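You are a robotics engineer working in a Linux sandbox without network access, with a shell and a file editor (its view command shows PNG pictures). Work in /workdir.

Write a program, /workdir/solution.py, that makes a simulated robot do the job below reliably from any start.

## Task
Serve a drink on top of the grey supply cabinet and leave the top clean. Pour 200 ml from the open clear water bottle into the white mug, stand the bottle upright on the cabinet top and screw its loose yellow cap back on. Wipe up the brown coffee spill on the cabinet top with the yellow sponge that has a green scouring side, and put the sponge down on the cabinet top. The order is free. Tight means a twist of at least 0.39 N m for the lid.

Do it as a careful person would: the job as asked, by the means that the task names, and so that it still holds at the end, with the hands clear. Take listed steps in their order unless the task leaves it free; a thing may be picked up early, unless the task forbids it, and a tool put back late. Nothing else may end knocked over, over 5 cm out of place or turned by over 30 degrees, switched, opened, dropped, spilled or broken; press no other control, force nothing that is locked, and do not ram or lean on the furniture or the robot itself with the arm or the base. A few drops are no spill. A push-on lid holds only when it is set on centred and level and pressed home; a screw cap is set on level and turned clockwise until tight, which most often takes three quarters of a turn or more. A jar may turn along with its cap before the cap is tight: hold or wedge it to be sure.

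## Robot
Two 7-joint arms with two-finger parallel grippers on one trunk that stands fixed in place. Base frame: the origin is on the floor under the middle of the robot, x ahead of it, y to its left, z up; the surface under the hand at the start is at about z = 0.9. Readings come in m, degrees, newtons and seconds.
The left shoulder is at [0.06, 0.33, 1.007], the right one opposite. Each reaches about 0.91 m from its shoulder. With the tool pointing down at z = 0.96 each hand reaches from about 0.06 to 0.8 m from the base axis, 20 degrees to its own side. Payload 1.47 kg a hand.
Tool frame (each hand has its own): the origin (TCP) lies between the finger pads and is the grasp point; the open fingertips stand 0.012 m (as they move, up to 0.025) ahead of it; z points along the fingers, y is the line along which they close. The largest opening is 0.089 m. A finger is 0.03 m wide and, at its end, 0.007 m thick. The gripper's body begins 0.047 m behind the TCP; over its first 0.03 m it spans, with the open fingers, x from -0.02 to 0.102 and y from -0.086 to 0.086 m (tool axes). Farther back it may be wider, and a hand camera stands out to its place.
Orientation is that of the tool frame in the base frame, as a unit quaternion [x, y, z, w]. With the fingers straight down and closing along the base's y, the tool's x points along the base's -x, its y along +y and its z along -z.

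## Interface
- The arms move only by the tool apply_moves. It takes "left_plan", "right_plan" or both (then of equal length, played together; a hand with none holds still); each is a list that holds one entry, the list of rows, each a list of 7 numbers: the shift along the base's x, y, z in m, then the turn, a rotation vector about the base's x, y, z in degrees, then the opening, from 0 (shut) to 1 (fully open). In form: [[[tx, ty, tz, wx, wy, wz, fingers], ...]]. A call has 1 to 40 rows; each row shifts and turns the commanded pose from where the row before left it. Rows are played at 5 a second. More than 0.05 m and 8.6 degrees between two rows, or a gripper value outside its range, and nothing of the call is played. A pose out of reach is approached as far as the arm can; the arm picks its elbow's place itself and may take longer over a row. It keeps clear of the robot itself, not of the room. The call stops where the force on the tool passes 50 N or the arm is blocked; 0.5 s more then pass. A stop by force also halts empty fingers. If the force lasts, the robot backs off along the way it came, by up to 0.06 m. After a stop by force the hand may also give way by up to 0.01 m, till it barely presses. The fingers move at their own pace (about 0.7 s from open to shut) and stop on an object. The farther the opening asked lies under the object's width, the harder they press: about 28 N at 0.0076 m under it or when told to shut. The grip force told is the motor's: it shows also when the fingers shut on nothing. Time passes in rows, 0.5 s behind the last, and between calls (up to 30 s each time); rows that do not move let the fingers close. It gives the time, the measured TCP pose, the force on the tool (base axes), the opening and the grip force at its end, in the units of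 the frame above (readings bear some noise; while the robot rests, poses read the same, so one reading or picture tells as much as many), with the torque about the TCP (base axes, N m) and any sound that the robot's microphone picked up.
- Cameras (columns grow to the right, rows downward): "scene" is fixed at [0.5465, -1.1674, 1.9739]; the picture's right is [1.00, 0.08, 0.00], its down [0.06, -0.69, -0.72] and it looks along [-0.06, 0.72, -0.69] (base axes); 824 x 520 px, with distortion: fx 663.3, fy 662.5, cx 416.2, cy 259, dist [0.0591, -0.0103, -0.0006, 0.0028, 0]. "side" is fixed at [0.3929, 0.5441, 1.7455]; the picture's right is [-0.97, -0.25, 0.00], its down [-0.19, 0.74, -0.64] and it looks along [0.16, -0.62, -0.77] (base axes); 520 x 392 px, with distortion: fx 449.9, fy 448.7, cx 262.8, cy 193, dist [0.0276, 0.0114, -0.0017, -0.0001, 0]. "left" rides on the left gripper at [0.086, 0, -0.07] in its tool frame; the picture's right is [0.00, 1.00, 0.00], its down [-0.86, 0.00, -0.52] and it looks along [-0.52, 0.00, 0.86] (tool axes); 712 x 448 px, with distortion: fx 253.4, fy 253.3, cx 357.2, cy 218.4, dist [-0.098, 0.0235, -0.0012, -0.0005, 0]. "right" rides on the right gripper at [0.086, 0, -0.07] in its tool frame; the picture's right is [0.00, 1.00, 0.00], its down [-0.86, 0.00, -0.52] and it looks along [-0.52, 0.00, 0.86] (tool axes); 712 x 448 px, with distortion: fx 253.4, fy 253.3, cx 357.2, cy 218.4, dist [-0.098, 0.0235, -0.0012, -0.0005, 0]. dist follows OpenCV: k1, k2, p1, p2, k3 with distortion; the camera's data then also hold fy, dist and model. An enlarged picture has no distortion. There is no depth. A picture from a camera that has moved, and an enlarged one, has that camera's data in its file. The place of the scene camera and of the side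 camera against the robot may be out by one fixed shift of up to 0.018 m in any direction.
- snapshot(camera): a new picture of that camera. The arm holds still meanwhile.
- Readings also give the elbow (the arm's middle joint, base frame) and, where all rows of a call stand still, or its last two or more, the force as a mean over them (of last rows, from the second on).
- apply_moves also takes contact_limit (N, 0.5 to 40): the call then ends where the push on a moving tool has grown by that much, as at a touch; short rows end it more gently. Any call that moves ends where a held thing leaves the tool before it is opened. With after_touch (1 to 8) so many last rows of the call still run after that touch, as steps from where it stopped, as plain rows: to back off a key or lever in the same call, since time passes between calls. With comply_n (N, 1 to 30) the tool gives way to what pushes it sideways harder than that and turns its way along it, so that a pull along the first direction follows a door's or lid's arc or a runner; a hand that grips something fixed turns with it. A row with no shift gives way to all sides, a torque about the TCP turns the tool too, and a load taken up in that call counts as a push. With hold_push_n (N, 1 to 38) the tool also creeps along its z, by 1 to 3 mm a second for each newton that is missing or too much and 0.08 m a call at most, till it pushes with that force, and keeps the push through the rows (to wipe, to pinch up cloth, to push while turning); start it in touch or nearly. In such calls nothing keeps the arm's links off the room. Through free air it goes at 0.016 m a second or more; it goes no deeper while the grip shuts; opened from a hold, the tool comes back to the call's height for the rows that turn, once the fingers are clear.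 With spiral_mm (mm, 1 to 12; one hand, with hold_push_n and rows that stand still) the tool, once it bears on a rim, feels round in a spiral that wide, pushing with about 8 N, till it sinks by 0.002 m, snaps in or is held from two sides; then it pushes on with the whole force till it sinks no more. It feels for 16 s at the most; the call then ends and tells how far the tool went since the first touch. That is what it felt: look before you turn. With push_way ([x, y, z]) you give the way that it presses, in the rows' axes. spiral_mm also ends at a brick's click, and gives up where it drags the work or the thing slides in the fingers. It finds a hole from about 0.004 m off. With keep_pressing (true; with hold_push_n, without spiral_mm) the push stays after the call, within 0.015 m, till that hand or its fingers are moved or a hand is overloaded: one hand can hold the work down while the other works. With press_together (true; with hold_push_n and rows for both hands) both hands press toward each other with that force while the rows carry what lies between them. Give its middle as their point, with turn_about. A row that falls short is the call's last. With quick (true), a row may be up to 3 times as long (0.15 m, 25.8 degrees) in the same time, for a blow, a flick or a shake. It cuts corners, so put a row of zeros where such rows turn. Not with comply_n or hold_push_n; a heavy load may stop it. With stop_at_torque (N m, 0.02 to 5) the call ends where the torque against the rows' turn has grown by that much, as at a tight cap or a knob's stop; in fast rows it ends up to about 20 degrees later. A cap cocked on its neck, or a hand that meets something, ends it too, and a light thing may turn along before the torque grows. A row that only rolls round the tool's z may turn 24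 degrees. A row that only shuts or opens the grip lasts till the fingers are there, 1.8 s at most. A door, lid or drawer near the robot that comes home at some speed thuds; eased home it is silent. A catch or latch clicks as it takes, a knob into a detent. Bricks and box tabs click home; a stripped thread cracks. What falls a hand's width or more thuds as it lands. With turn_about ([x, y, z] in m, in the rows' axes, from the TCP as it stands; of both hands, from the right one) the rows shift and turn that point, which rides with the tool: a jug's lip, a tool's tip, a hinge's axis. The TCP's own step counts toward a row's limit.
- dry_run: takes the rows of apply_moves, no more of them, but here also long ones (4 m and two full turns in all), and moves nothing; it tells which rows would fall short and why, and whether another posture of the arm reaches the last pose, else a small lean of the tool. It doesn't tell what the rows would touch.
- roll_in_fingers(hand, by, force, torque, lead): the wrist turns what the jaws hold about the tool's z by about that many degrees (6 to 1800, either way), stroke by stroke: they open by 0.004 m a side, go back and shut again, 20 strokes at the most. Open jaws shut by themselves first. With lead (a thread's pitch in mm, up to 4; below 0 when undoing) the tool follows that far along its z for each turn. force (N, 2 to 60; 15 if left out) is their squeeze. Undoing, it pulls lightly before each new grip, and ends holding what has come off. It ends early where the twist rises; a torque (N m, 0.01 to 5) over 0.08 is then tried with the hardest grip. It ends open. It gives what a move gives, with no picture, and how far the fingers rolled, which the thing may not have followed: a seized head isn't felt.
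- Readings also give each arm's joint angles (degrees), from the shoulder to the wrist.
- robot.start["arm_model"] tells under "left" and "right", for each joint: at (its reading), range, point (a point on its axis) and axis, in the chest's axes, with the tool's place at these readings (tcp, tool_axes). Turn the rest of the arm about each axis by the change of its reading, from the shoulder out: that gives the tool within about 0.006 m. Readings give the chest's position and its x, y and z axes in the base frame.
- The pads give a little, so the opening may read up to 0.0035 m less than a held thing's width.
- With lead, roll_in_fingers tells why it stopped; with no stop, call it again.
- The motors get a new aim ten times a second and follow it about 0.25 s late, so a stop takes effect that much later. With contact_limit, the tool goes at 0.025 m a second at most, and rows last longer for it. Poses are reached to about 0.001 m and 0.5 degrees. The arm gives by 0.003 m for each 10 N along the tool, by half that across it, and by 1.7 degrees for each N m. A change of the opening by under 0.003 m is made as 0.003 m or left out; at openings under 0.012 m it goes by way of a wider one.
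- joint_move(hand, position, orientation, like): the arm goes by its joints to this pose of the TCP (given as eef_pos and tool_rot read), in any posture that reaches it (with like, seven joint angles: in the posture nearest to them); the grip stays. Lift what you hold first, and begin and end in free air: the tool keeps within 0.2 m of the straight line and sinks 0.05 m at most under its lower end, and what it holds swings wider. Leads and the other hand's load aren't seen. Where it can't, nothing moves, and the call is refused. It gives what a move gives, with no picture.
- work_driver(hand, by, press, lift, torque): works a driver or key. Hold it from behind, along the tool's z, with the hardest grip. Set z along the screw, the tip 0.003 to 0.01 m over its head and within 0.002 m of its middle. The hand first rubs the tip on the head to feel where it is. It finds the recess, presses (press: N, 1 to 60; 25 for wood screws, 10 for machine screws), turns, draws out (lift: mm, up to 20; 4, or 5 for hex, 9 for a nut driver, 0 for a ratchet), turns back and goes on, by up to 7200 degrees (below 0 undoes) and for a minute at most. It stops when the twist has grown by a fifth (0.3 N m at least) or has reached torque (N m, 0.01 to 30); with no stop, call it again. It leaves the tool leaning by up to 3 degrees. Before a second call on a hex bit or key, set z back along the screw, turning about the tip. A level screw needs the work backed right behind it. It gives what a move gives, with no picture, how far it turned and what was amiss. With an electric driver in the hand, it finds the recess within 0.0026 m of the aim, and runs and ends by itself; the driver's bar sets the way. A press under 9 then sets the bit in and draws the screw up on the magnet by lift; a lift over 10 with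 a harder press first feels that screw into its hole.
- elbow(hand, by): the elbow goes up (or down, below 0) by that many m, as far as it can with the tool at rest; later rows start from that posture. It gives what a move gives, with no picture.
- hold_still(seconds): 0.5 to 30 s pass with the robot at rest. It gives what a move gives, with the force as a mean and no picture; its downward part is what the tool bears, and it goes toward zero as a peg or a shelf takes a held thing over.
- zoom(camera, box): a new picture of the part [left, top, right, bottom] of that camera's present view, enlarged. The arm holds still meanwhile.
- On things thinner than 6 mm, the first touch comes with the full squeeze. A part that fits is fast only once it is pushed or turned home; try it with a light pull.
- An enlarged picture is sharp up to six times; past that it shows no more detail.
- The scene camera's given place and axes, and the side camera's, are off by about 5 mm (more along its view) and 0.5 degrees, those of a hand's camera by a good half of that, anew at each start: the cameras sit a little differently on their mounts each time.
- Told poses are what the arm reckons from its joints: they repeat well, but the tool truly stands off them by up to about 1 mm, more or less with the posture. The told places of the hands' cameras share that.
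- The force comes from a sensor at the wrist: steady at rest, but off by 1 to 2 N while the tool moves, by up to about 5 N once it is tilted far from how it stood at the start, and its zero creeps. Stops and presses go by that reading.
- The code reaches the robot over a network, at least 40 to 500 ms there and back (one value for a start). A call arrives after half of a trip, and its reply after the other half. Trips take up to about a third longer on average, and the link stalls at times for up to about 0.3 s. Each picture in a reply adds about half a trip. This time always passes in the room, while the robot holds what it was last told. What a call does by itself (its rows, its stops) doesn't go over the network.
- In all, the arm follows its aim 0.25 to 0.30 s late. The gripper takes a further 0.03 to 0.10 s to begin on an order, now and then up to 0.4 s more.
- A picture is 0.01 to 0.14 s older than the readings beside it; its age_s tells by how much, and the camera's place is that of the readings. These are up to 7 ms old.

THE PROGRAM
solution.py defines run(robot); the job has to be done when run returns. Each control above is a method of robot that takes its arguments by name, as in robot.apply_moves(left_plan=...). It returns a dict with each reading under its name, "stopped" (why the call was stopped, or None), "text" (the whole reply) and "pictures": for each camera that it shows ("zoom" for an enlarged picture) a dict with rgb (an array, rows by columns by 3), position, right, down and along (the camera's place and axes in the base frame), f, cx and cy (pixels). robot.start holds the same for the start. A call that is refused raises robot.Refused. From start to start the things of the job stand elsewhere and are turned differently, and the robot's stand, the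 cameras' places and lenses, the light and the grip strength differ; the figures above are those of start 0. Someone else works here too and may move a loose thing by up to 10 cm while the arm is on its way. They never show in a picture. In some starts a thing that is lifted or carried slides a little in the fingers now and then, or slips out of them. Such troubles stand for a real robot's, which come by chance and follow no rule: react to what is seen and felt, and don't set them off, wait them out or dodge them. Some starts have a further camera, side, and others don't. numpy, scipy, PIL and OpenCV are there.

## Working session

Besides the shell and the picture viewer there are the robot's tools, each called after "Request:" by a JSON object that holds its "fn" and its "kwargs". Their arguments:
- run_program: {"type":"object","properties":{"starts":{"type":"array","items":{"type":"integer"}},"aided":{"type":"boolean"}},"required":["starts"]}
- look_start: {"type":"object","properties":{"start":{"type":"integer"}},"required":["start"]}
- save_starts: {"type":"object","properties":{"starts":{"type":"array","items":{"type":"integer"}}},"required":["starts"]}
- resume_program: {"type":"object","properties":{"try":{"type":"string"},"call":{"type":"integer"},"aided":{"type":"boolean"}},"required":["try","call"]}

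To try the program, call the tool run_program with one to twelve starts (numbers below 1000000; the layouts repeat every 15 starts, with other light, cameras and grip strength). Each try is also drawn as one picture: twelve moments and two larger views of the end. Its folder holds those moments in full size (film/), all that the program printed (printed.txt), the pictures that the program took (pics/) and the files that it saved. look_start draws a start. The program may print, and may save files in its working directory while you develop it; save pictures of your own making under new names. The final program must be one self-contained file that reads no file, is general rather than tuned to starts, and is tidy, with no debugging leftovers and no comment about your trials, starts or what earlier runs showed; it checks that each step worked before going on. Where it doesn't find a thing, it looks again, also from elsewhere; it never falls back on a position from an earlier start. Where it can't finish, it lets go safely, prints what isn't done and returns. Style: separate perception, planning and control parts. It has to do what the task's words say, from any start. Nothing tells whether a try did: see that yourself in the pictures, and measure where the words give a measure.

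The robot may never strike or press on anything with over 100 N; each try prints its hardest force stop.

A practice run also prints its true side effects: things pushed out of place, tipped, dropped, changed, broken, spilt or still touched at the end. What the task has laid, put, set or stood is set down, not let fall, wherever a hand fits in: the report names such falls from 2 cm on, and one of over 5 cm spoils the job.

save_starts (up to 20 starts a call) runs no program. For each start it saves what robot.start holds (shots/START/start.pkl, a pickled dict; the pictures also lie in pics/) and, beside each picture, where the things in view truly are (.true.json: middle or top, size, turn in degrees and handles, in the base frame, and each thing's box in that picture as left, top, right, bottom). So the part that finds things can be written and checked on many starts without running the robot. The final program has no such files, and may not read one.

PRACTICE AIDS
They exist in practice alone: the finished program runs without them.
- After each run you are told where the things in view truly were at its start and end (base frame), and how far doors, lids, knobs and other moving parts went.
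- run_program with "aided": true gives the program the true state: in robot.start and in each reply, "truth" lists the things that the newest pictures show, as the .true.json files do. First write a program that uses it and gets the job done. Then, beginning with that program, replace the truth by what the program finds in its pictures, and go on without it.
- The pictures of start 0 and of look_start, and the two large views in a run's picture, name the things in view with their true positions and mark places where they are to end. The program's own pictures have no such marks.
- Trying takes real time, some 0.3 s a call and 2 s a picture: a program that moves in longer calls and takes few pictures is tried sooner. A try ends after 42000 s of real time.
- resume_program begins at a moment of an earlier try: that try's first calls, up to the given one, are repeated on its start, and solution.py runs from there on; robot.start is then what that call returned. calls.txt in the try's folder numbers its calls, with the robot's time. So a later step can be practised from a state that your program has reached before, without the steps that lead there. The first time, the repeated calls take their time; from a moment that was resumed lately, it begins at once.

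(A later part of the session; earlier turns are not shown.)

```bash
cd /workdir/dev; cat src/a_models.py src/c_planning.py
```

```text
"""Serve a drink: wipe up the coffee, pour 200 ml into the mug, stand the bottle down and screw its cap on.

The parts are models (robot and things), perception, planning, control and the job itself.
Lengths are in metres, angles in degrees and volumes in millilitres. A pose is a 4 x 4 matrix in the base
frame; most functions take whole arrays of poses.
"""
import contextlib
import functools
import itertools
import re
from dataclasses import dataclass, field, replace

import cv2
import numpy as np
from scipy import ndimage, optimize
from scipy.spatial import cKDTree
from scipy.spatial.transform import Rotation

# ======================================================================================================
# Models
# ======================================================================================================

X, Y, Z = np.eye(3)
HANDS = ("left", "right")
OTHER = {"left": "right", "right": "left"}

TOP = 0.9
CABINET_SIZE = np.array([0.44, 0.74])
WALL_GAP = 0.012
SERVING, SERVING_SLACK = 200.0, 10.0
SWELL = 7.5  # under the stream, the water stands higher on the mug's wall by this much
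CAP_TORQUE = 0.39

POSTURES = {"left": (-60, -35, 20, 85, 16, 124, 148), "right": (60, -35, -20, 85, -16, 124, -148)}  # elbows up and out
OPEN = 0.0887
CAMERA_PLACE = np.array([0.086, 0.0, -0.07])
CAMERA_TILT = 31.1

MUG_HEIGHT, MUG_OUTER, MUG_INNER = 0.095, 0.041, 0.037
MUG_PROFILE = ([0.007, MUG_HEIGHT], [0.034, MUG_INNER])
MUG_HANDLE = np.array([[0.050, 0, 0.079], [0.058, 0, 0.079], [0.066, 0, 0.074], [0.071, 0, 0.063]])
BOTTLE_HEIGHT, BOTTLE_RADIUS, BOTTLE_MOUTH, BOTTLE_GRAMS = 0.213, 0.032, 0.0125, 20.0
BOTTLE_PROFILE = ([0.0, 0.133, 0.187, 0.213], [0.032, 0.032, 0.0135, 0.0135])
BOTTLE_SQUEEZE, SQUEEZE_PER_METRE = 17.5, 2200.0  # a much harder squeeze leaves a dent in the thin wall
BOTTLE_BLIND_LEAN = 41.0  # leaning this far toward the hand's camera, the mouth hides the ring
BOTTLE_SQUASH = 0.92  # its width in the fingers, as a share of its own
CAP_HEIGHT, CAP_RADIUS, CAP_SEAT, CAP_PITCH_MM = 0.013, 0.016, 0.204, 2.7
CAP_PLAY = 0.0012  # how far off centre the cap still goes over the neck
SPONGE_SIZE = np.array([0.09, 0.06, 0.032])

# The yellow cylinders by which bottle and cap are measured: radius, lower and upper height.
BANDS = {"bottle": (0.0154, 0.197, 0.202), "cap": (0.0164, 0.0, CAP_HEIGHT)}

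# Each thing as upright rounded boxes: middle along its own x, half length, half width, rounding, foot, top.
SOLIDS = {
    "mug": [(0, 0, 0, MUG_OUTER, 0, MUG_HEIGHT), (0.055, 0.015, 0, 0.007, 0.015, 0.086)],
    "bottle": [(0, 0, 0, 0.032, 0, 0.15), (0, 0, 0, 0.026, 0.15, 0.175), (0, 0, 0, 0.018, 0.175, 0.217)],
    "cap": [(0, 0, 0, CAP_RADIUS, 0, CAP_HEIGHT)],
    "sponge": [(0, 0.041, 0.026, 0.004, 0, 0.032)],
    "sprayer": [(0, 0.028, 0.003, 0.028, 0, 0.17), (0, 0, 0, 0.03, 0.17, 0.2), (0.007, 0.038, 0, 0.017, 0.195, 0.275)],
}

# The things that are carried, as spheres (x, y, z, radius) in their own frame.
SPHERES = {
    "bottle": np.array(
        [(0, 0, z, 0.033) for z in np.linspace(0.033, 0.133, 7)]
        + [(0.022 * np.cos(a), 0.022 * np.sin(a), 0.01, 0.01) for a in np.radians(np.arange(0, 360, 45))]
        + [(0, 0, 0.148, 0.027), (0, 0, 0.162, 0.022), (0, 0, 0.176, 0.018), (0, 0, 0.194, 0.0165), (0, 0, 0.203, 0.014)]),
    "cap": np.array([(0.01 * np.cos(a), 0.01 * np.sin(a), 0.0065, 0.0065) for a in np.radians(np.arange(0, 360, 60))]),
    "sponge": np.array(list(itertools.product(np.linspace(-0.036, 0.036, 5), (-0.021, 0, 0.021), (0.01, 0.022), [0.01]))),
}


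class Trouble(Exception):
    """A step did not work as it should."""


def vectors(x, y, z):
    return np.stack(np.broadcast_arrays(x, y, z), -1).astype(float)


def heading(angle):
    return vectors(np.cos(np.radians(angle)), np.sin(np.radians(angle)), 0)


def bearing(vector):
    return np.degrees(np.arctan2(vector[..., 1], vector[..., 0]))


def length(vector):
    return np.sqrt(np.sum(np.square(vector), -1))


def combinations(*values):
    """Every combination of the values, as one flat array for each of them."""
    return [grid.ravel() for grid in np.meshgrid(*values, indexing="ij")]


def shift(vector):
    vector = np.asarray(vector, float)
    pose = np.tile(np.eye(4), vector.shape[:-1] + (1, 1))
    pose[..., :3, 3] = vector
    return pose


def turn(axis, angle):
    vector = np.radians(angle)[..., None] * np.asarray(axis, float)
    pose = shift(np.zeros(vector.shape))
    pose[..., :3, :3] = Rotation.from_rotvec(vector.reshape(-1, 3)).as_matrix().reshape(vector.shape + (3,))
    return pose


def origin(pose):
    return pose[..., :3, 3]


def inverse(pose):
    return np.linalg.inv(pose)


def raised(pose, height):
    return shift(vectors(0, 0, height)) @ pose


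def transform(pose, points):
    return points @ np.swapaxes(pose[..., :3, :3], -1, -2) + pose[..., None, :3, 3]


def rotation_between(start, goal):
    """The rotation vector, in degrees about the base's axes, that takes one pose's axes to the other's."""
    change = goal[..., :3, :3] @ np.swapaxes(start[..., :3, :3], -1, -2)
    return Rotation.from_matrix(change.reshape(-1, 3, 3)).as_rotvec(degrees=True).reshape(change.shape[:-1])


def between(start, goal, shares):
    """Poses at these shares of the straight way from start to goal."""
    shares = np.asarray(shares, float)[:, None]
    poses = turn(rotation_between(start, goal)[..., None, :] * shares, 1.0) @ start[..., None, :, :]
    poses[..., :3, 3] = origin(start)[..., None, :] + (origin(goal) - origin(start))[..., None, :] * shares
    return poses


def chain(poses, steps):
    """The way through a list of poses, with so many steps for each leg."""
    poses = np.broadcast_arrays(*poses)
    shares = np.arange(1, steps + 1) / steps
    legs = [between(start, goal, shares) for start, goal in zip(poses, poses[1:])]
    return np.concatenate([poses[0][..., None, :, :]] + legs, -3)


def standing(x, y, yaw=0.0):
    """The pose of a thing that stands on the cabinet top; a thing's origin is the middle of its foot."""
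    return shift(vectors(x, y, TOP)) @ turn(Z, yaw)


def slid(grip, pivot, slide, sag=0.0):
    """A grip after the thing has slid along its own axis, pivoted on the pads and sagged toward one of them."""
    return turn(Z, sag) @ turn(Y, pivot) @ grip @ shift(vectors(0, 0, slide))


def hand_pose(position, azimuth, pitch=90.0):
    """At pitch 0 the fingers point to the azimuth, camera on top; at 90 they point down, camera to the azimuth."""
    level = np.array([[0, 0, 1, 0], [0, -1, 0, 0], [1, 0, 0, 0], [0, 0, 0, 1]], float)
    return shift(position) @ turn(Z, azimuth) @ turn(Y, pitch) @ level


def circle(radius, count=48):
    return radius * heading(np.arange(count) * 360 / count)


def placed(pose, spheres):
    centres = transform(pose, spheres[:, :3])
    return np.concatenate([centres, np.broadcast_to(spheres[:, 3:], centres.shape[:-1] + (1,))], -1)


def fingertips(width):
    """How far the fingertips stand ahead of the TCP; they swing forward as the jaws close."""
    return np.sqrt(0.0547 ** 2 - (0.035 - (OPEN - width) / 2) ** 2) - 0.03


def hand_spheres(width):
    """The gripper with its camera and the wrist's last link, as spheres in the tool frame."""
    half, tip = width / 2, fingertips(width)
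    root, link = complex(0.035, -0.091), complex(half - 0.009, tip + 0.03)
    pivot, knuckle = root + link, root + link * complex(0.051, 0.018) / complex(0.0355, 0.042)
    heel = complex(half + 0.0115, tip - 0.047)
    linkage = np.r_[np.linspace(heel, pivot, 3), np.linspace(pivot, knuckle, 3)[1:], np.linspace(knuckle, root, 4)[1:3]]
    side = [(x, half + 0.007, tip - 0.0075 - back, 0.0075) for x in (-0.008, 0.008) for back in np.linspace(0, 0.04, 5)]
    side += [(0, point.real, point.imag, 0.008) for point in linkage]
    side += [(0, point.real, point.imag, 0.012) for point in (heel - 0.3 * link, heel - 0.6 * link)]
    side += [(x, y, -0.065, 0.018) for x in (-0.007, 0.007) for y in (0.011, 0.033)]
    side += [(0, 0.023, -0.092, 0.029), (0, 0.016, -0.12, 0.033), (0, 0.01, -0.148, 0.038)]
    middle = [(-0.043, 0, -0.096, 0.018), (-0.043, 0, -0.114, 0.018), (0, 0, -0.178, 0.056)]
    middle += [(0, 0, z, 0.043) for z in (-0.22, -0.25, -0.28)]
    middle += [(0.05, 0, -0.118, 0.011), (0.07, 0, -0.104, 0.011), (0.092, 0, -0.085, 0.019)]
    return np.array(side + [(x, -y, z, r) for x, y, z, r in side] + middle)


class Arm:
    """The kinematics of one arm. Joint angles are in radians here."""

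    def __init__(self, model, chest):
        self.zero = np.radians(model["at"])
        self.low, self.high = np.radians(np.array(model["range"]) + [7, -7]).T.copy()
        self.bent = self.low.copy()
        self.bent[[3, 5]] = np.radians([28, 14])  # the elbow and the wrist, once bent, are kept from going straight
        self.points, axes = np.array(model["point"]) + chest, np.array(model["axis"])
        self.axes = axes / length(axes)[:, None]
        self.crosses = np.array([np.cross(np.eye(3), axis) for axis in self.axes])
        self.tool = shift(np.array(model["tcp"]) + chest)
        self.tool[:3, :3] = Rotation.from_matrix(np.array(model["tool_axes"]).T).as_matrix()
        self.shoulder = self.points[0]

    def forward(self, angles):
        """The tool poses, and a point on each joint's axis with that axis."""
        change = (angles - self.zero)[..., None, None]
        turns = np.eye(3) + np.sin(change) * self.crosses + (1 - np.cos(change)) * (self.crosses @ self.crosses)
        pose, points, axes = shift(np.zeros((len(angles), 3))), [], []
        for joint in range(7):
            points.append(pose[:, :3, :3] @ self.points[joint] + origin(pose))
            axes.append(pose[:, :3, :3] @ self.axes[joint])
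            pose[:, :3, :3] = pose[:, :3, :3] @ turns[:, joint]
            pose[:, :3, 3] = points[-1] - pose[:, :3, :3] @ self.points[joint]
        return pose @ self.tool, np.stack(points, 1), np.stack(axes, 1)

    def solve(self, goals, angles, rounds=8):
        """Joint angles near the given ones for these tool poses, and whether they get there."""
        low, high = np.where(angles < self.bent, np.minimum(self.low, angles), self.bent), np.maximum(self.high, angles)
        angles, todo = np.array(angles), np.arange(len(goals))
        for _ in range(rounds):
            pose, points, axes = self.forward(angles[todo])
            error = np.c_[origin(goals[todo]) - origin(pose), 0.3 * np.radians(rotation_between(pose, goals[todo]))]
            short = length(error) > 0.001
            todo = todo[short]
            if not len(todo):
                break
            rates = np.concatenate([np.cross(axes, origin(pose)[:, None] - points), 0.3 * axes], 2)[short]
            step = rates @ np.linalg.solve(np.swapaxes(rates, 1, 2) @ rates + 1e-4 * np.eye(6), error[short, :, None])
            step = step[..., 0] * np.minimum(1, 0.4 / (np.abs(step).max(1) + 1e-9))
            angles[todo] = np.clip(angles[todo] + step, low[todo], high[todo])
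        return angles, ~np.isin(np.arange(len(goals)), todo)

    def follow(self, ways, angles):
        """Joint angles along each way of tool poses, and whether the arm keeps to it."""
        angles = np.array(np.broadcast_to(angles, (len(ways), 7)))
        postures, alive = [], np.ones(len(ways), bool)
        for step in range(ways.shape[1]):
            if alive.any():
                angles[alive], alive[alive.copy()] = self.solve(ways[alive, step], angles[alive])
            postures.append(angles.copy())
        return np.stack(postures, 1), alive

    def reach(self, start, angles, goals):
        """The postures in which the arm, coming from this pose and posture, is likely to arrive at the goals."""
        angles = np.tile(angles, (len(goals), 1))
        for poses in np.swapaxes(between(start, goals, np.linspace(0.1, 1, 10)), 0, 1):
            angles, there = self.solve(poses, angles, 4)
        wound = ~there & (np.abs(angles[:, 6]) > 0.95 * self.high[6])
        angles[wound, 6] *= -0.7
        return self.solve(goals, angles, 15)[0]

    def spheres(self, angles):
        """Wrist, cranked forearm and upper arm as spheres in the base frame, and one that keeps the elbow high."""
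        _, points, axes = self.forward(angles)
        elbow, wrist = points[:, 3], points[:, 5]
        inward = axes[:, 4] * np.sign(np.sum(axes[:, 4] * (elbow - wrist), 1))[:, None]
        bulge, waist = wrist + 0.075 * axes[:, 5], wrist + 0.17 * inward
        centres = [wrist - 0.015 * axes[:, 5], wrist + 0.03 * axes[:, 5], bulge]
        centres += list(np.linspace(bulge, waist, 4)[1:]) + list(np.linspace(waist, elbow, 4)[1:])
        centres += list(np.linspace(elbow, points[:, 1], 4)[1:3])
        centres += [wrist + inward * np.sum(inward * (elbow - wrist), 1, keepdims=True), elbow - 0.1 * Z]
        radii = np.r_[[0.048] * 8, [0.06] * 5]
        return np.concatenate([np.stack(centres, 1), np.tile(radii[:, None], (len(angles), 1, 1))], 2)


class Water:
    """The water in bottle and mug. It runs over the bottle's lip as over a weir: with the square of its head."""

    TILTS, HEADS = np.arange(0.0, 112.0), np.arange(0.0, 0.0201, 0.0005)
    WEIR = 1.8e5

    def __init__(self):
        x, z = combinations(np.arange(-0.0315, 0.032, 0.0005), np.arange(0.002, BOTTLE_HEIGHT, 0.0005))
        inner = np.interp(z, *BOTTLE_PROFILE) - 0.001
        cells = 2 * np.sqrt(np.maximum(inner ** 2 - x ** 2, 0)) * 0.0005 ** 2 * 1e6
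        over_lip = ((z - BOTTLE_HEIGHT) * np.cos(a) - (x - BOTTLE_MOUTH) * np.sin(a) for a in np.radians(self.TILTS))
        self.volumes = np.array([np.histogram(heights, np.r_[-1, self.HEADS], weights=cells)[0].cumsum() for heights in over_lip])
        self.kept = self.served = 0.0

    def flow(self, tilt):
        """The millilitres a second that leave the bottle at this tilt."""
        volumes = [np.interp(tilt, self.TILTS, column) for column in self.volumes.T]
        return self.WEIR * np.interp(self.kept, volumes, self.HEADS) ** 2

    def tilt_for(self, flow, later=0.0):
        """The tilt that gives this flow once so many more millilitres have left the bottle."""
        volumes = np.array([np.interp(np.sqrt(flow / self.WEIR), self.HEADS, row) for row in self.volumes])
        return float(np.interp(later - self.kept, -volumes, self.TILTS))

    def run(self, tilts, seconds):
        for tilt in tilts:
            poured = self.flow(tilt) * seconds / len(tilts)
            self.kept, self.served = self.kept - poured, self.served + poured

    def correct(self, level):
        """Takes in a reading of the mug: water that came faster than reckoned tells of a fuller bottle."""
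        self.kept += 0.3 * (level - self.served)
        self.served = level


@dataclass
class Scene:
    """What is known of the cabinet top: its corners, the poses of the things on it and its covered patches."""
    low: np.ndarray
    high: np.ndarray
    things: dict = field(default_factory=dict)
    cloth: np.ndarray = field(default_factory=lambda: np.zeros((0, 3)))
< truncated lines 318-424 >
... not begun again in just the same way

    def gaps(self, name, spheres, skip=()):
        """The least room around each set of spheres. Besides things, "top" and "arm" may be skipped."""
        points = spheres[..., :3]
        room = np.minimum(self.scene.distance(points, skip), self.scene.room_distance(points))
        if "top" not in skip:
            room = np.minimum(room, points[..., 2] - TOP)
        if "arm" not in skip:
            others = self.hands[OTHER[name]].spheres()
            for group in (others[others[:, 3] < 0.025], others[others[:, 3] >= 0.025]):
                distance, index = cKDTree(group[:, :3]).query(points, distance_upper_bound=0.16)
                room = np.minimum(room, distance - np.r_[group[:, 3], 0][index])
        return (room - spheres[..., 3]).min(-1)

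    def tool_gaps(self, name, poses, skip=(), **changes):
        """The least room around the hand and its load at these poses, with another width or load if given."""
        spheres = replace(self.hands[name], **changes).tool_spheres()
        flat = poses.reshape(-1, 4, 4)
        parts = [self.gaps(name, placed(flat[first:first + 2000], spheres), skip) for first in range(0, len(flat), 2000)]
        return np.concatenate(parts).reshape(poses.shape[:-2])

    def arm_gaps(self, name, ways, angles=None, skip=()):
        """The least room around the arm along each way, -1 where it cannot follow."""
        hand = self.hands[name]
        angles = hand.arm.reach(hand.pose, hand.angles, ways[:, 0]) if angles is None else angles
        postures, follows = hand.arm.follow(ways, angles)
        gaps = self.gaps(name, hand.arm.spheres(postures.reshape(-1, 7)), skip).reshape(ways.shape[:2])
        return np.where(follows[:, None], gaps, -1)

    def ranked(self, name, ways, gaps, costs, enough, steps=3, skip=(), **choices):
        """The workable ones of these ways as plans: first those with enough room and a low cost."""
        def merit(index):
            return np.minimum(gaps[index] / enough, 1) - costs[index]

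        gaps, costs = np.array(gaps), costs + self.random.uniform(0, self.variety, len(costs))
        order = np.flatnonzero((gaps > 0.001) & np.isfinite(costs))
        order = order[np.argsort(-merit(order))]
        for first in range(0, min(len(order), 1600), 200):
            batch = order[first:first + 200]
            dense = chain(list(np.swapaxes(ways[batch], 0, 1)), steps)
            gaps[batch] = np.minimum(gaps[batch], self.arm_gaps(name, dense, skip=skip).min(1))
            batch = batch[gaps[batch] > 0.001]
            batch = batch[np.argsort(-merit(batch))]
            for index in np.r_[batch[:2], batch[3:len(batch):max(len(batch) // 5, 1)]]:
                yield Plan(ways[index], {key: values[index] for key, values in choices.items()})

    def route(self, name, onward):
        """Tool poses that lead the hand to the start of a way, in a posture that can go on along it; or None."""
        hand, goal = self.hands[name], onward[0]
        ends = self.tool_gaps(name, np.array([hand.pose, goal]))
        for whole_turns, share in (((), 1), ((0,) * 60, 1), ((360, -360) * 30, 1), ((0, 0, 360, -360) * 30, 0.5)):
            corners = [hand.pose[None], *self.detours(hand, goal, np.array(whole_turns)), goal[None]]
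            ways = chain(corners, 10 if whole_turns else 24)
            wanted = np.minimum(ends[0] + 0.05 * length(origin(ways) - origin(hand.pose)),
                                ends[1] + 0.05 * length(origin(ways) - origin(goal)))
            clear = np.flatnonzero(np.all(self.tool_gaps(name, ways) >= np.minimum(wanted - 0.003, share * self.TRAVEL_GAP), 1))
            if len(clear):
                clear = clear[self.arm_gaps(name, ways[clear], hand.angles).min(1) > 0.004]
            if len(clear):
                arrivals = hand.arm.follow(ways[clear], hand.angles)[0][:, -1]
                onwards = np.tile(chain(list(onward), 2), (len(clear), 1, 1, 1))
                clear = clear[self.arm_gaps(name, onwards, arrivals, ("arm",)).min(1) > 0]
            if len(clear):
                effort = length(np.diff(origin(ways), axis=1)) + 0.002 * length(rotation_between(ways[:, :-1], ways[:, 1:]))
                best = clear[np.argmin(effort.sum(1)[clear])]
                return [poses[best] for poses in corners[1:-1]] + [goal]
        return None

    def detours(self, hand, goal, whole_turns):
        """Two sets of random poses, above the start and above the goal; a whole turn takes the hand round the other way."""
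        if not len(whole_turns):
            return []
        uniform = functools.partial(self.random.uniform, size=len(whole_turns))
        height = uniform(min(hand.pose[2, 3], goal[2, 3]), TOP + 0.45)
        stages = []
        for end, share in ((hand.pose, uniform(0, 0.4)), (goal, uniform(0.6, 1))):
            poses = turn(Z, whole_turns * share) @ between(hand.pose, goal, share)
            inward = (hand.arm.shoulder - origin(end)) * uniform(0, 0.25)[:, None]
            aside = vectors(uniform(-0.1, 0.05), uniform(-0.12, 0.12), 0)
            poses[:, :3, 3] = origin(end) + (inward + aside) * np.minimum(uniform(0, 1.5), 1)[:, None]
            poses[:, 0, 3] = np.maximum(poses[:, 0, 3], min(end[0, 3], 0.27))
            poses[:, 2, 3] = np.maximum(height + uniform(-0.04, 0.04), end[2, 3] - 0.1)
            stages.append(poses)
        return stages

    def grasps(self, name, thing):
        """Ways from a hover to a grasp of the thing."""
        pose = self.scene.things[thing]
        if thing == "sponge":
            azimuth, lean, offset, opening = combinations((0, 180), (0, 15, -15, 30, -30), np.arange(-2, 3) / 100, (1, 0.9, 0.82))
            grasp = pose @ hand_pose(vectors(offset, 0, SPONGE_SIZE[2] + 0.001), azimuth, 90 + lean)
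            hover = grasp @ shift(-0.1 * Z)
            costs = np.abs(lean) / 120 + 8 * np.abs(offset) + 0.8 * (1 - opening)
        elif thing == "cap":
            azimuth, opening = combinations(np.arange(0, 360, 15), (0.6, 0.5))
            grasp = hand_pose(origin(pose) + CAP_GRIP_HEIGHT * Z, azimuth)
            hover = raised(grasp, CAP_HOVER + 0.022)
            costs = 2 * (0.6 - opening) + length(rotation_between(self.hands[name].pose, grasp)) / 1000
        else:
            azimuth, pitch, height, slope, opening = combinations(np.arange(-10, 155, 5), (0, 10, 20), (0.114, 0.122),
                                                                  (0, 30, 60), (1, 0.9))
            grasp = hand_pose(origin(pose) + vectors(0, 0, height), azimuth, pitch)
            hover = shift(0.1 * (vectors(0, 0, np.sin(np.radians(slope))) - np.cos(np.radians(slope))[:, None] * heading(azimuth))) @ grasp
            natural = bearing(origin(pose) - self.hands[name].arm.shoulder) + 40
            costs = np.abs(azimuth - natural) / 400 + pitch / 70 + 6 * (height - 0.114) + slope / 600 + 1.5 * (1 - opening)
        approach, gaps = chain([hover, grasp], 4), np.zeros(len(grasp))
        for value in np.unique(opening):
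            gaps[opening == value] = self.tool_gaps(name, approach[opening == value], (thing, "top"), width=value * OPEN).min(1)
        ways = np.stack([hover, grasp, raised(grasp, 0.04)], 1)
        return self.ranked(name, ways, gaps, costs, 0.018, skip=(thing,), opening=opening)

    def placings(self, name, wish):
        """Ways to set the load down and draw back. wish gives the cost of places; infinity rules one out."""
        hand, scene = self.hands[name], self.scene
        reach = {"sponge": 0.056, "bottle": 0.035, "cap": 0.02}[hand.load]
        x, y = combinations(*(np.arange(low + reach + 0.015, high - reach - 0.015, 0.015) for low, high in zip(scene.low, scene.high)))
        places = vectors(x, y, TOP)
        covered = np.r_[scene.cloth, scene.spill, [[9, 9, 9]]]
        free = (cKDTree(covered).query(places)[0] > reach + 0.005) & (scene.distance(places + 0.01 * Z) > reach + 0.005)
        costs = np.where(free, wish(places), np.inf)
        best = np.argsort(costs)[:np.isfinite(costs).sum()]
        best = np.r_[best[:40], best[40:280:8]]
        if not len(best):
            return iter(())
        yaw = bearing((hand.pose @ hand.grip)[:3, 0])
        best, swing = combinations(best, np.arange(-75, 76, 15))
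        down = standing(x[best], y[best], yaw + swing) @ inverse(hand.grip)
        hover, away = raised(down, 0.04), down @ shift(-0.09 * Z)
        gaps = np.minimum(self.tool_gaps(name, chain([hover, down], 1), ("top",)).min(1),
                          self.tool_gaps(name, chain([down, away], 2), ("top",), load=None,
                                         width=RELEASE_OPENING[hand.load] * OPEN).min(1))
        return self.ranked(name, np.stack([hover, down, away], 1), gaps, costs[best] + np.abs(swing) / 500, 0.03)

    def crowding(self, places):
        return ramp(self.scene.distance(places + 0.01 * Z, ("bottle",)), 0.1, 0.04)

    def resting_costs(self, name, places):
        """How ill these places suit a load that is set down only to be taken anew."""
        hand = self.hands[name]
        stretch, way = (length((places - point)[..., :2]) for point in (hand.arm.shoulder, origin(hand.pose)))
        return 2 * self.crowding(places) + ramp(stretch, 0.48, 0.62) + way

    def capping_costs(self, places):
        """How ill these places suit the bottle while the left hand screws the cap on and the right one holds it."""
        span = length((places - self.hands["left"].arm.shoulder)[..., :2])
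        stretch = length((places - self.hands["right"].arm.shoulder)[..., :2])
        ring = circle(0.115, 12) + (BOTTLE_HEIGHT + 0.09) * Z
        around = (self.scene.distance(places[..., None, :] + ring, ("bottle",)).min(-1) > 0.04) & (self.scene.room_distance(places) > 0.13)
        crowding = self.crowding(places)
        if "cap" in self.scene.things:
            crowding = crowding + 2 * ramp(length(places - origin(self.scene.things["cap"])), 0.14, 0.08)
        return np.where(around & (span < 0.555) & (stretch > 0.36), crowding + ramp(span, 0.48, 0.68) + ramp(stretch, 0.5, 0.2), np.inf)

    def wipes(self, name, patch):
        """Ways round the four corners between which the held sponge covers the patch, stroking along two sides."""
        yaw, crosswise, short = combinations(np.arange(0, 360, 15), (0, 1), (0, 0.008, 0.016))
        along, across = heading(yaw + 90 - 90 * crosswise), heading(yaw + 90 * crosswise)
        middle = patch.mean(0)
        lengthwise, sideways = (patch - middle) @ along.T, (patch - middle) @ across.T
        first, last = lengthwise.min(0) + short, lengthwise.max(0) - short
        spare = np.maximum(0.03 - (last - first), 0) / 2
        inset = np.minimum(np.where(crosswise, SPONGE_SIZE[1], SPONGE_SIZE[0]) / 2 - 0.013 + short / 2, np.ptp(sideways, axis=0) / 2)
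        lanes = sideways.min(0) + inset, sideways.max(0) - inset
        corners = [middle + end[:, None] * along + lane[:, None] * across for end, lane in
                   ((first - spare, lanes[0]), (last + spare, lanes[0]), (last + spare, lanes[1]), (first - spare, lanes[1]))]
        poses = [standing(corner[:, 0], corner[:, 1], yaw) @ inverse(self.hands[name].grip) for corner in corners]
        poses = [raised(poses[0], 0.04)] + poses
        gaps = self.tool_gaps(name, chain(poses + poses[1:2], 3), ("top",)).min(1)
        costs = 12 * short + 0.2 * crosswise + length(rotation_between(self.hands[name].pose, poses[0])) / 900
        return self.ranked(name, np.stack(poses, 1), gaps, costs, 0.018)

    def pours(self, name, last_tilt):
        """Ways that tilt the held bottle over the mug up to the last tilt, and leave the other hand a view into it.

        Rolling the hand (a spin of 90) is best: the bottle then lies on a pad, and its weight cannot pivot it.
        """
        hand, mug = self.hands[name], origin(self.scene.things["mug"])
        azimuth, spin, lift = combinations(np.arange(-70, 220, 10), (90, -90, 60, -60, 0), (0, 0.01, 0.02))
        tilts = np.linspace(0, last_tilt, 12)
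        ways = pouring_pose(mug, hand.grip, tilts, azimuth[:, None], spin[:, None], lift[:, None])
        others = self.tool_gaps(name, ways, ("mug", "arm")).min(1)
        gaps = np.minimum(others, 3 * self.tool_gaps(name, ways, ("arm",)).min(1))
        costs = np.abs(azimuth + spin - bearing(mug - hand.arm.shoulder) - 45) / 300 + np.cos(np.radians(spin)) + 15 * lift
        plans = self.ranked(name, ways, gaps, costs, 0.025, 1, ("arm",), azimuth=azimuth, spin=spin, lift=lift)
        return (plan for plan in plans if any(self.watches(OTHER[name], self.swept(name, plan.way[:-1]))))

    def watches(self, name, busy):
        """Poses from which this hand's camera sees the mug's far inner wall past the spheres of the busy arm."""
        hand, mug = self.hands[name], origin(self.scene.things["mug"])
        azimuth, elevation, distance, upright = combinations(np.arange(60, 241, 15), (44, 50, 58, 66),
                                                             (0.22, 0.28, 0.34, 0.4, 0.47), (False, True))
        target = mug + (MUG_HEIGHT - 0.02) * Z
        eyes = target + distance[:, None] * (np.cos(np.radians(elevation))[:, None] * heading(azimuth)
                                             + vectors(0, 0, np.sin(np.radians(elevation))))
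        pitch = np.where(upright, elevation + 20, 180 - elevation) - CAMERA_TILT
        poses = hand_pose(eyes, azimuth + 180 * upright, pitch) @ shift(-CAMERA_PLACE)
        wall = MUG_INNER * heading(azimuth[:, None] + np.linspace(130, 230, 9)) + mug + 0.058 * Z
        marks = np.concatenate([wall, np.broadcast_to(circle(MUG_INNER, 12) + mug + MUG_HEIGHT * Z, (len(eyes), 12, 3))], 1)
        sights = eyes[:, None] - marks
        offsets = busy[-1][:, :3] - marks[:, :, None]
        ahead = np.clip(np.sum(offsets * sights[:, :, None], -1) / length(sights)[..., None] ** 2, 0, 1)
        blocked = np.any(length(offsets - ahead[..., None] * sights[:, :, None]) < busy[-1][:, 3] + 0.003, -1)
        blocked |= self.scene.hides(eyes[:, None], marks, ("mug",))
        hidden = np.maximum(blocked[:, :9].mean(1), blocked[:, 9:].mean(1))
        tool, others = placed(poses, hand.tool_spheres()), np.concatenate(busy)
        apart = (cKDTree(others[:, :3]).query(tool[..., :3])[0] - tool[..., 3]).min(1) - others[:, 3].max()
        gaps = np.minimum(self.tool_gaps(name, poses), apart)
        costs = np.where(hidden < 0.5, 1.5 * hidden + distance + np.abs(elevation - 56) / 100 + 0.05 * upright, np.inf)
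        return self.ranked(name, poses[:, None], gaps - 0.015, costs, 0.03)

    def swept(self, name, way):
        """The spheres of an arm at each pose of a way."""
        hand = self.hands[name]
        postures = hand.arm.follow(way[None], hand.arm.reach(hand.pose, hand.angles, way[:1]))[0][0]
        return [replace(hand, pose=pose, angles=angles).spheres() for pose, angles in zip(way, postures)]
```

```bash
cd /workdir/dev; sed -n 305,361p src/a_models.py; sed -n 1,66p src/c_planning.py; cat src/e_job.py
```

```text
    def correct(self, level):
        """Takes in a reading of the mug: water that came faster than reckoned tells of a fuller bottle."""
        self.kept += 0.3 * (level - self.served)
        self.served = level


@dataclass
class Scene:
    """What is known of the cabinet top: its corners, the poses of the things on it and its covered patches."""
    low: np.ndarray
    high: np.ndarray
    things: dict = field(default_factory=dict)
    cloth: np.ndarray = field(default_factory=lambda: np.zeros((0, 3)))
    spill: np.ndarray = field(default_factory=lambda: np.zeros((0, 3)))

    def distance(self, points, skip=()):
        """How far these points are from the things on the top."""
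        least = np.full(points.shape[:-1], np.inf)
        for name in self.things.keys() - set(skip):
            x, y, z = np.moveaxis((points - origin(self.things[name])) @ self.things[name][:3, :3], -1, 0)
            for middle, half_x, half_y, rounding, foot, top in SOLIDS[name]:
                level = np.hypot(np.maximum(np.abs(x - middle) - half_x, 0), np.maximum(np.abs(y) - half_y, 0)) - rounding
                upright = np.maximum(foot - z, z - top)
                outside = np.hypot(np.maximum(level, 0), np.maximum(upright, 0))
                least = np.minimum(least, outside + np.minimum(np.maximum(level, upright), 0))
        return least

    def room_distance(self, points):
        """How far these points are from the wall behind the cabinet and from what stands to its right."""
        x, y = points[..., 0], points[..., 1]
        beside = np.hypot(np.maximum(self.low[0] - x, 0), np.maximum(y - self.low[1] + 0.02, 0))
        return np.minimum(self.high[0] + WALL_GAP - x, beside)

    def hides(self, eye, points, skip=()):
        sights = points[..., None, :] + (eye - points)[..., None, :] * np.linspace(0, 0.8, 25)[:, None]
        return self.distance(sights, skip).min(-1) < 0.006


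@dataclass
class Hand:
    """An arm as it stands, and what it carries; the grip is the pose of that thing in the tool frame."""
    arm: Arm
    pose: np.ndarray = None
    angles: np.ndarray = None
    width: float = OPEN
    squeeze: float = 0.0
    load: str = None
    grip: np.ndarray = None

    def tool_spheres(self):
        spheres = hand_spheres(self.width)
        return np.r_[spheres, placed(self.grip, SPHERES[self.load])] if self.load else spheres

    def spheres(self):
        return np.r_[placed(self.pose, self.tool_spheres()), self.arm.spheres(self.angles[None])[0]]


# ======================================================================================================
# Planning
# ======================================================================================================

CAP_GRIP_HEIGHT = 0.0275
CAP_HOVER = 0.045
GRIP_OPENING = {"sponge": 0.45, "cap": 0.0, "bottle": 0.645}
HELD_WIDTH = {"sponge": 0.046, "cap": 0.0315, "bottle": 0.058}
RELEASE_OPENING = {"sponge": 0.8, "cap": 0.55, "bottle": 1.0}


@dataclass
class Plan:
    """Tool poses to pass through, the first of them in free air, and what was chosen along with them."""
    way: np.ndarray
    choice: dict


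def lip_setback(tilt):
    """How far the bottle's lip stays short of the mug's middle; it comes in as the bottle tilts."""
    return 0.015 + 0.09 * ramp(tilt, 45, 0)


def lip_height(tilt):
    """The lowest height over the top for the bottle's lip that keeps the bottle off the mug and the top."""
    setback, tilt = np.asarray(lip_setback(tilt))[..., None], np.radians(tilt)[..., None]
    along = np.linspace(0, BOTTLE_HEIGHT, 72)
    bulge, back = np.maximum(np.interp(along, *BOTTLE_PROFILE), 0.0165) - BOTTLE_MOUTH, along - BOTTLE_HEIGHT
    ahead, up = bulge * np.cos(tilt) + back * np.sin(tilt), back * np.cos(tilt) - bulge * np.sin(tilt)
    margin = 0.012 + 0.025 * np.cos(tilt) ** 2
    beyond = np.maximum(setback - ahead - MUG_OUTER - margin, 0)
    return np.max(np.maximum(MUG_HEIGHT + margin - 1.5 * beyond, 0.04) - up, -1)


def pouring_pose(mug, grip, tilt, azimuth, spin, lift):
    """The tool pose that tilts the bottle toward the azimuth with its lip over the mug."""
    lip = shift(mug) @ turn(Z, azimuth) @ shift(vectors(-lip_setback(tilt), 0, lift + lip_height(tilt)))
    bottle = lip @ turn(Y, tilt) @ shift([-BOTTLE_MOUTH, 0, -BOTTLE_HEIGHT]) @ turn(Z, spin)
    return bottle @ inverse(grip)


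def capping_pose(bottle, azimuth, over_rim):
    return hand_pose(bottle + (BOTTLE_HEIGHT + CAP_GRIP_HEIGHT + over_rim) * Z, azimuth)


def next_aim(misses):
    """The offset from the measured neck at which the cap most likely goes over it, given where it met the rim."""
    offsets = vectors(*combinations(*[np.linspace(-0.005, 0.005, 21)] * 2), 0)
    odds = np.exp(-length(offsets) / CAP_PLAY)
    for miss in misses:
        odds *= 0.03 + ramp(length(offsets - miss), 0.7 * CAP_PLAY, 1.3 * CAP_PLAY)
    return offsets[np.argmax((length(offsets[:, None] - offsets) < CAP_PLAY) @ odds)]


class Planner:
    """Proposes ways for the hands that the arms can follow and that keep clear of everything known."""

    TRAVEL_GAP = 0.025

    def __init__(self, scene, hands):
        self.scene, self.hands = scene, hands
        self.random = np.random.default_rng(0)
        self.variety = 0.0  # raised after a trouble, so that a step is not begun again in just the same way

    def gaps(self, name, spheres, skip=()):
        """The least room around each set of spheres. Besides things, "top" and "arm" may be skipped."""
# ======================================================================================================
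# The job
# ======================================================================================================

class Job(Handling):
    """The three steps. Each can be begun again after a trouble, and checks its own result."""

    ATTEMPTS = 8

    def __init__(self, robot):
        super().__init__(robot)
        self.water = Water()
        self.wiped = None
        self.cap_on, self.turned = False, 0.0
        self.troubled = False

    def carry_out(self):
        """Does the steps, and returns those that are left undone."""
        steps = {"wiping up the spill": self.wipe_up, "pouring 200 ml": self.serve,
                 "screwing the cap on": self.close_bottle, "clearing the hands": self.free_hands}
        if not self.attempt(self.begin, "looking around"):
            return list(steps)
        return [purpose for purpose, step in steps.items() if not self.attempt(step, purpose)]

    def attempt(self, step, purpose):
        """Does a step, and after a trouble begins it again with free hands. Returns whether it worked."""
        for count in range(self.ATTEMPTS):
            try:
                if self.troubled and self.planner:
                    self.planner.variety = 0.1 * min(count, 3)
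                    self.free_hands()
                step()
            except Trouble as trouble:
                print(f"Trouble in {purpose}: {trouble}.")
                self.troubled = True
            else:
                self.troubled, self.planner.variety = False, 0.0
                return True
        return False

    def free_hands(self):
        """Sets down whatever is held, opens the fingers and draws the hands back."""
        def standing_already(name):
            hand = self.hands[name]
            return bool(hand.load) and ((hand.pose @ hand.grip)[2, 3] < TOP + 0.004 or not self.body.holds(name, hand.load))

        troubles = []
        for name in sorted(HANDS, key=lambda name: (not standing_already(name), bool(self.hands[name].load))):
            hand = self.hands[name]
            try:
                if standing_already(name):
                    self.let_go(name)
                elif hand.load:
                    self.set_down(name, functools.partial(self.planner.resting_costs, name))
                self.park(name)
                self.body.set_opening(name, 1.0)
            except Trouble as trouble:
                troubles.append(trouble)
        if troubles:
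            raise troubles[0]

    # Wiping

    def wipe_up(self):
        self.require("sponge")
        if self.wiped is None:
            if not len(self.scene.spill):
                raise Trouble("could not find the spill")
            self.wiped = self.scene.spill
        patch = self.wiped
        for _ in range(3):
            self.clear_around(patch)
            self.park("right")
            place = origin(self.scene.things["sponge"])
            self.pick_up("left", "sponge")
            self.scrub("left", patch)
            self.scene.spill = self.wiped
            self.set_down("left", lambda places: 4 * length(places - place))
            patch = self.remaining_film()
            if not len(patch):
                self.scene.spill = patch
                return
        raise Trouble("the top is still stained")

    def clear_around(self, patch):
        """Moves the bottle and the cap aside if they stand where the wiping hand has to be."""
        nearness = cKDTree(patch)
        for name, thing, room in (("right", "bottle", 0.095), ("right", "cap", 0.05)):
            place = origin(self.scene.things[thing]) if thing in self.scene.things else None
            if place is not None and nearness.query(place)[0] < room:
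                self.relocate(name, thing, lambda places: 2 * length(places - place)
                              + 2 * ramp(nearness.query(places)[0], room + 0.04, room))

    def scrub(self, name, patch):
        plan = self.start_on(name, self.planner.wipes(name, patch), "the spill")
        self.make_sure_nothing_moved()
        start = plan.way[1]
        self.body.move(name, raised(start, 0.02), step=0.01)
        if not np.isfinite(self.body.lower(name, start, 0.012, 3)):
            raise Trouble("the sponge did not touch the top")
        sunk = self.hands[name].pose[2, 3] - start[2, 3]
        corners = [raised(plan.way[index], sunk) for index in (2, 1, 2, 3, 4, 3, 4, 1) * 2]
        rows = self.body.rows(name, corners, 0.012, 2.0)
        stopped = self.body.play(name, rows, hold_push_n=6, push_way=[0, 0, -1])
        self.body.move(name, raised(self.hands[name].pose, 0.045), step=0.015)
        if stopped:
            raise Trouble(f"the wiping was stopped: {stopped}")

    def remaining_film(self):
        middle, views = self.wiped.mean(0), []
        for name, aside in (("left", 0.02), ("right", -0.04), ("left", 0.12)):
            self.park(OTHER[name])
            self.travel(name, hand_pose([middle[0], middle[1] + aside, TOP + 0.33], 180))
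            views.append(self.body.zoom(name, middle, 0.2))
            film = find_film(views, self.scene, self.wiped)
            if film is not None:
                return film
        raise Trouble("could not see the wiped place")

    # Pouring

    def serve(self):
        if self.water.served < SERVING - SERVING_SLACK:
            self.require("bottle", "mug")
            self.park("left")
            self.water.kept = self.pick_up("right", "bottle") - BOTTLE_GRAMS
            Pouring(self, self.water, "right", "left").carry_out()
            self.park("left")
            self.set_down("right", self.planner.capping_costs)
        self.check_serving("left")

    def check_serving(self, name):
        self.require("mug")
        self.park(OTHER[name])
        views = self.planner.watches(name, [self.hands[OTHER[name]].spheres()])
        for _ in range(3):
            self.start_on(name, views, "a view into the mug")
            level = self.read_level(name, 40, 300)
            if level is not None:
                self.water.served = level
                break
        if level is None or level < SERVING - SERVING_SLACK:
            raise Trouble("the water in the mug does not show" if level is None else f"the mug holds only {level:.0f} ml")

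    # Capping

    def close_bottle(self):
        self.require("bottle", *(() if self.cap_on else ("cap",)))
        self.cap_on = "cap" not in self.scene.things
        if not np.isfinite(self.planner.capping_costs(origin(self.scene.things["bottle"]))):
            self.relocate("right", "bottle", self.planner.capping_costs)
        self.park("right")
        self.calibrate_over_neck("left")
        if not self.cap_on:
            self.pick_up("left", "cap")
        self.travel("left", self.over_neck("left", origin(self.scene.things["bottle"]), CAP_HOVER))
        self.grasp("right", "bottle")
        if self.cap_on:
            self.body.set_opening("left", 0.6)
            self.body.move("left", self.rim_pose("left", "right", CAP_SEAT - BOTTLE_HEIGHT), step=0.005, contact_limit=5)
        else:
            self.set_cap_on("left", "right")
        self.screw_tight("left", "right")

    def over_neck(self, name, bottle, over_rim, yaw=-60):
        return capping_pose(bottle, bearing(bottle - self.hands[name].arm.shoulder) + yaw, over_rim)

    def calibrate_over_neck(self, name):
        """Measures the neck from opposite sides: the mean is its place, half the difference the camera's bias."""
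        bottle, feet = origin(self.scene.things["bottle"]), []
        self.bias[name] = np.zeros(3)
        for yaws in ((-120,), (-30, 60)):
            for yaw in yaws:
                self.travel(name, self.over_neck(name, bottle, CAP_HOVER, yaw))
            feet.append(self.sight_from_above(name, "bottle", self.scene.things["bottle"]))
            if feet[-1] is None:
                raise Trouble("the bottle is not under the hand")
        bias = self.hands[name].pose[:3, :3].T @ (feet[1] - feet[0]) / 2
        if length(bias) > 0.01:
            raise Trouble("the bottle is not where it was")
        self.bias[name] = bias
        self.scene.things["bottle"] = standing(*np.mean(feet, 0)[:2])

    def rim_pose(self, name, holder, over_rim):
        """The pose that has the cap that high over the rim of the held bottle, as the capping hand sees it."""
        hand, holding = self.hands[name], self.hands[holder]
        foot = self.sight_from_above(name, "bottle", holding.pose @ holding.grip, 0.012)
        if foot is None:
            raise Trouble("the neck does not show under the hand")
        offset = hand.pose[:3, :3] @ origin(hand.grip) * (X + Y) if hand.load else 0
        return self.over_neck(name, foot - offset, over_rim)

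    def set_cap_on(self, name, holder):
        """Lowers the cap until it touches; how low it comes tells whether it has gone over the neck."""
        hand = self.hands[name]
        if self.follow_slip(name)[0] > 0.0025:
            raise Trouble("the cap has slid in the fingers")
        rim, misses = self.rim_pose(name, holder, 0.0), []
        self.body.move(name, raised(rim, 0.008), step=0.01)
        for _ in range(14):
            aim = shift(next_aim(misses)) @ rim
            self.body.move(name, raised(aim, 0.004), step=0.002)
            height = self.body.lower(name, aim, 0.012, 3, step=0.0015)
            if height < -0.004:
                break
            misses.append((origin(hand.pose) - origin(rim)) * (X + Y))
            self.body.move(name, raised(hand.pose, 0.004 - height), step=0.002)
        if not -0.012 < height < -0.004:
            self.body.move(name, raised(rim, CAP_HOVER), step=0.01)
            raise Trouble("the cap did not go over the neck")
        hand.load, self.cap_on, self.turned = None, True, 0.0
        self.body.set_opening(name, 0.45)

    def screw_tight(self, name, holder):
        hand, holding = self.hands[name], self.hands[holder]
        for _ in range(2):
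            angle, twist = self.body.roll(name, 720)
            self.turned += angle
            if twist > 1.2 * CAP_TORQUE:
                break
        if twist and self.turned < 100:
            self.body.roll(name, -540)
            if self.body.holds(name, "cap"):
                hand.load, self.cap_on = "cap", False
            self.body.move(name, raised(hand.pose, CAP_HOVER), step=0.005)
            raise Trouble("the cap jammed before it was screwed down")
        self.body.set_opening(name, 0.6)
        self.body.move(name, raised(hand.pose, CAP_HOVER), step=0.01)
        bottle = holding.pose @ holding.grip
        gap = measure_cap_gap(self.zoom_on_ring(holder, bottle), bottle)
        if twist < CAP_TORQUE or gap > CAP_SEAT - BANDS["bottle"][2] + 0.001:
            raise Trouble("the cap is not tight on the neck")
        self.park(name)
        self.let_go(holder)


def run(robot):
    try:
        undone = Job(robot).carry_out()
    except Trouble as trouble:
        undone = [f"the rest of the job ({trouble})"]
    print("Not done: " + ", ".join(undone) + "." if undone else "The job is done.")
```

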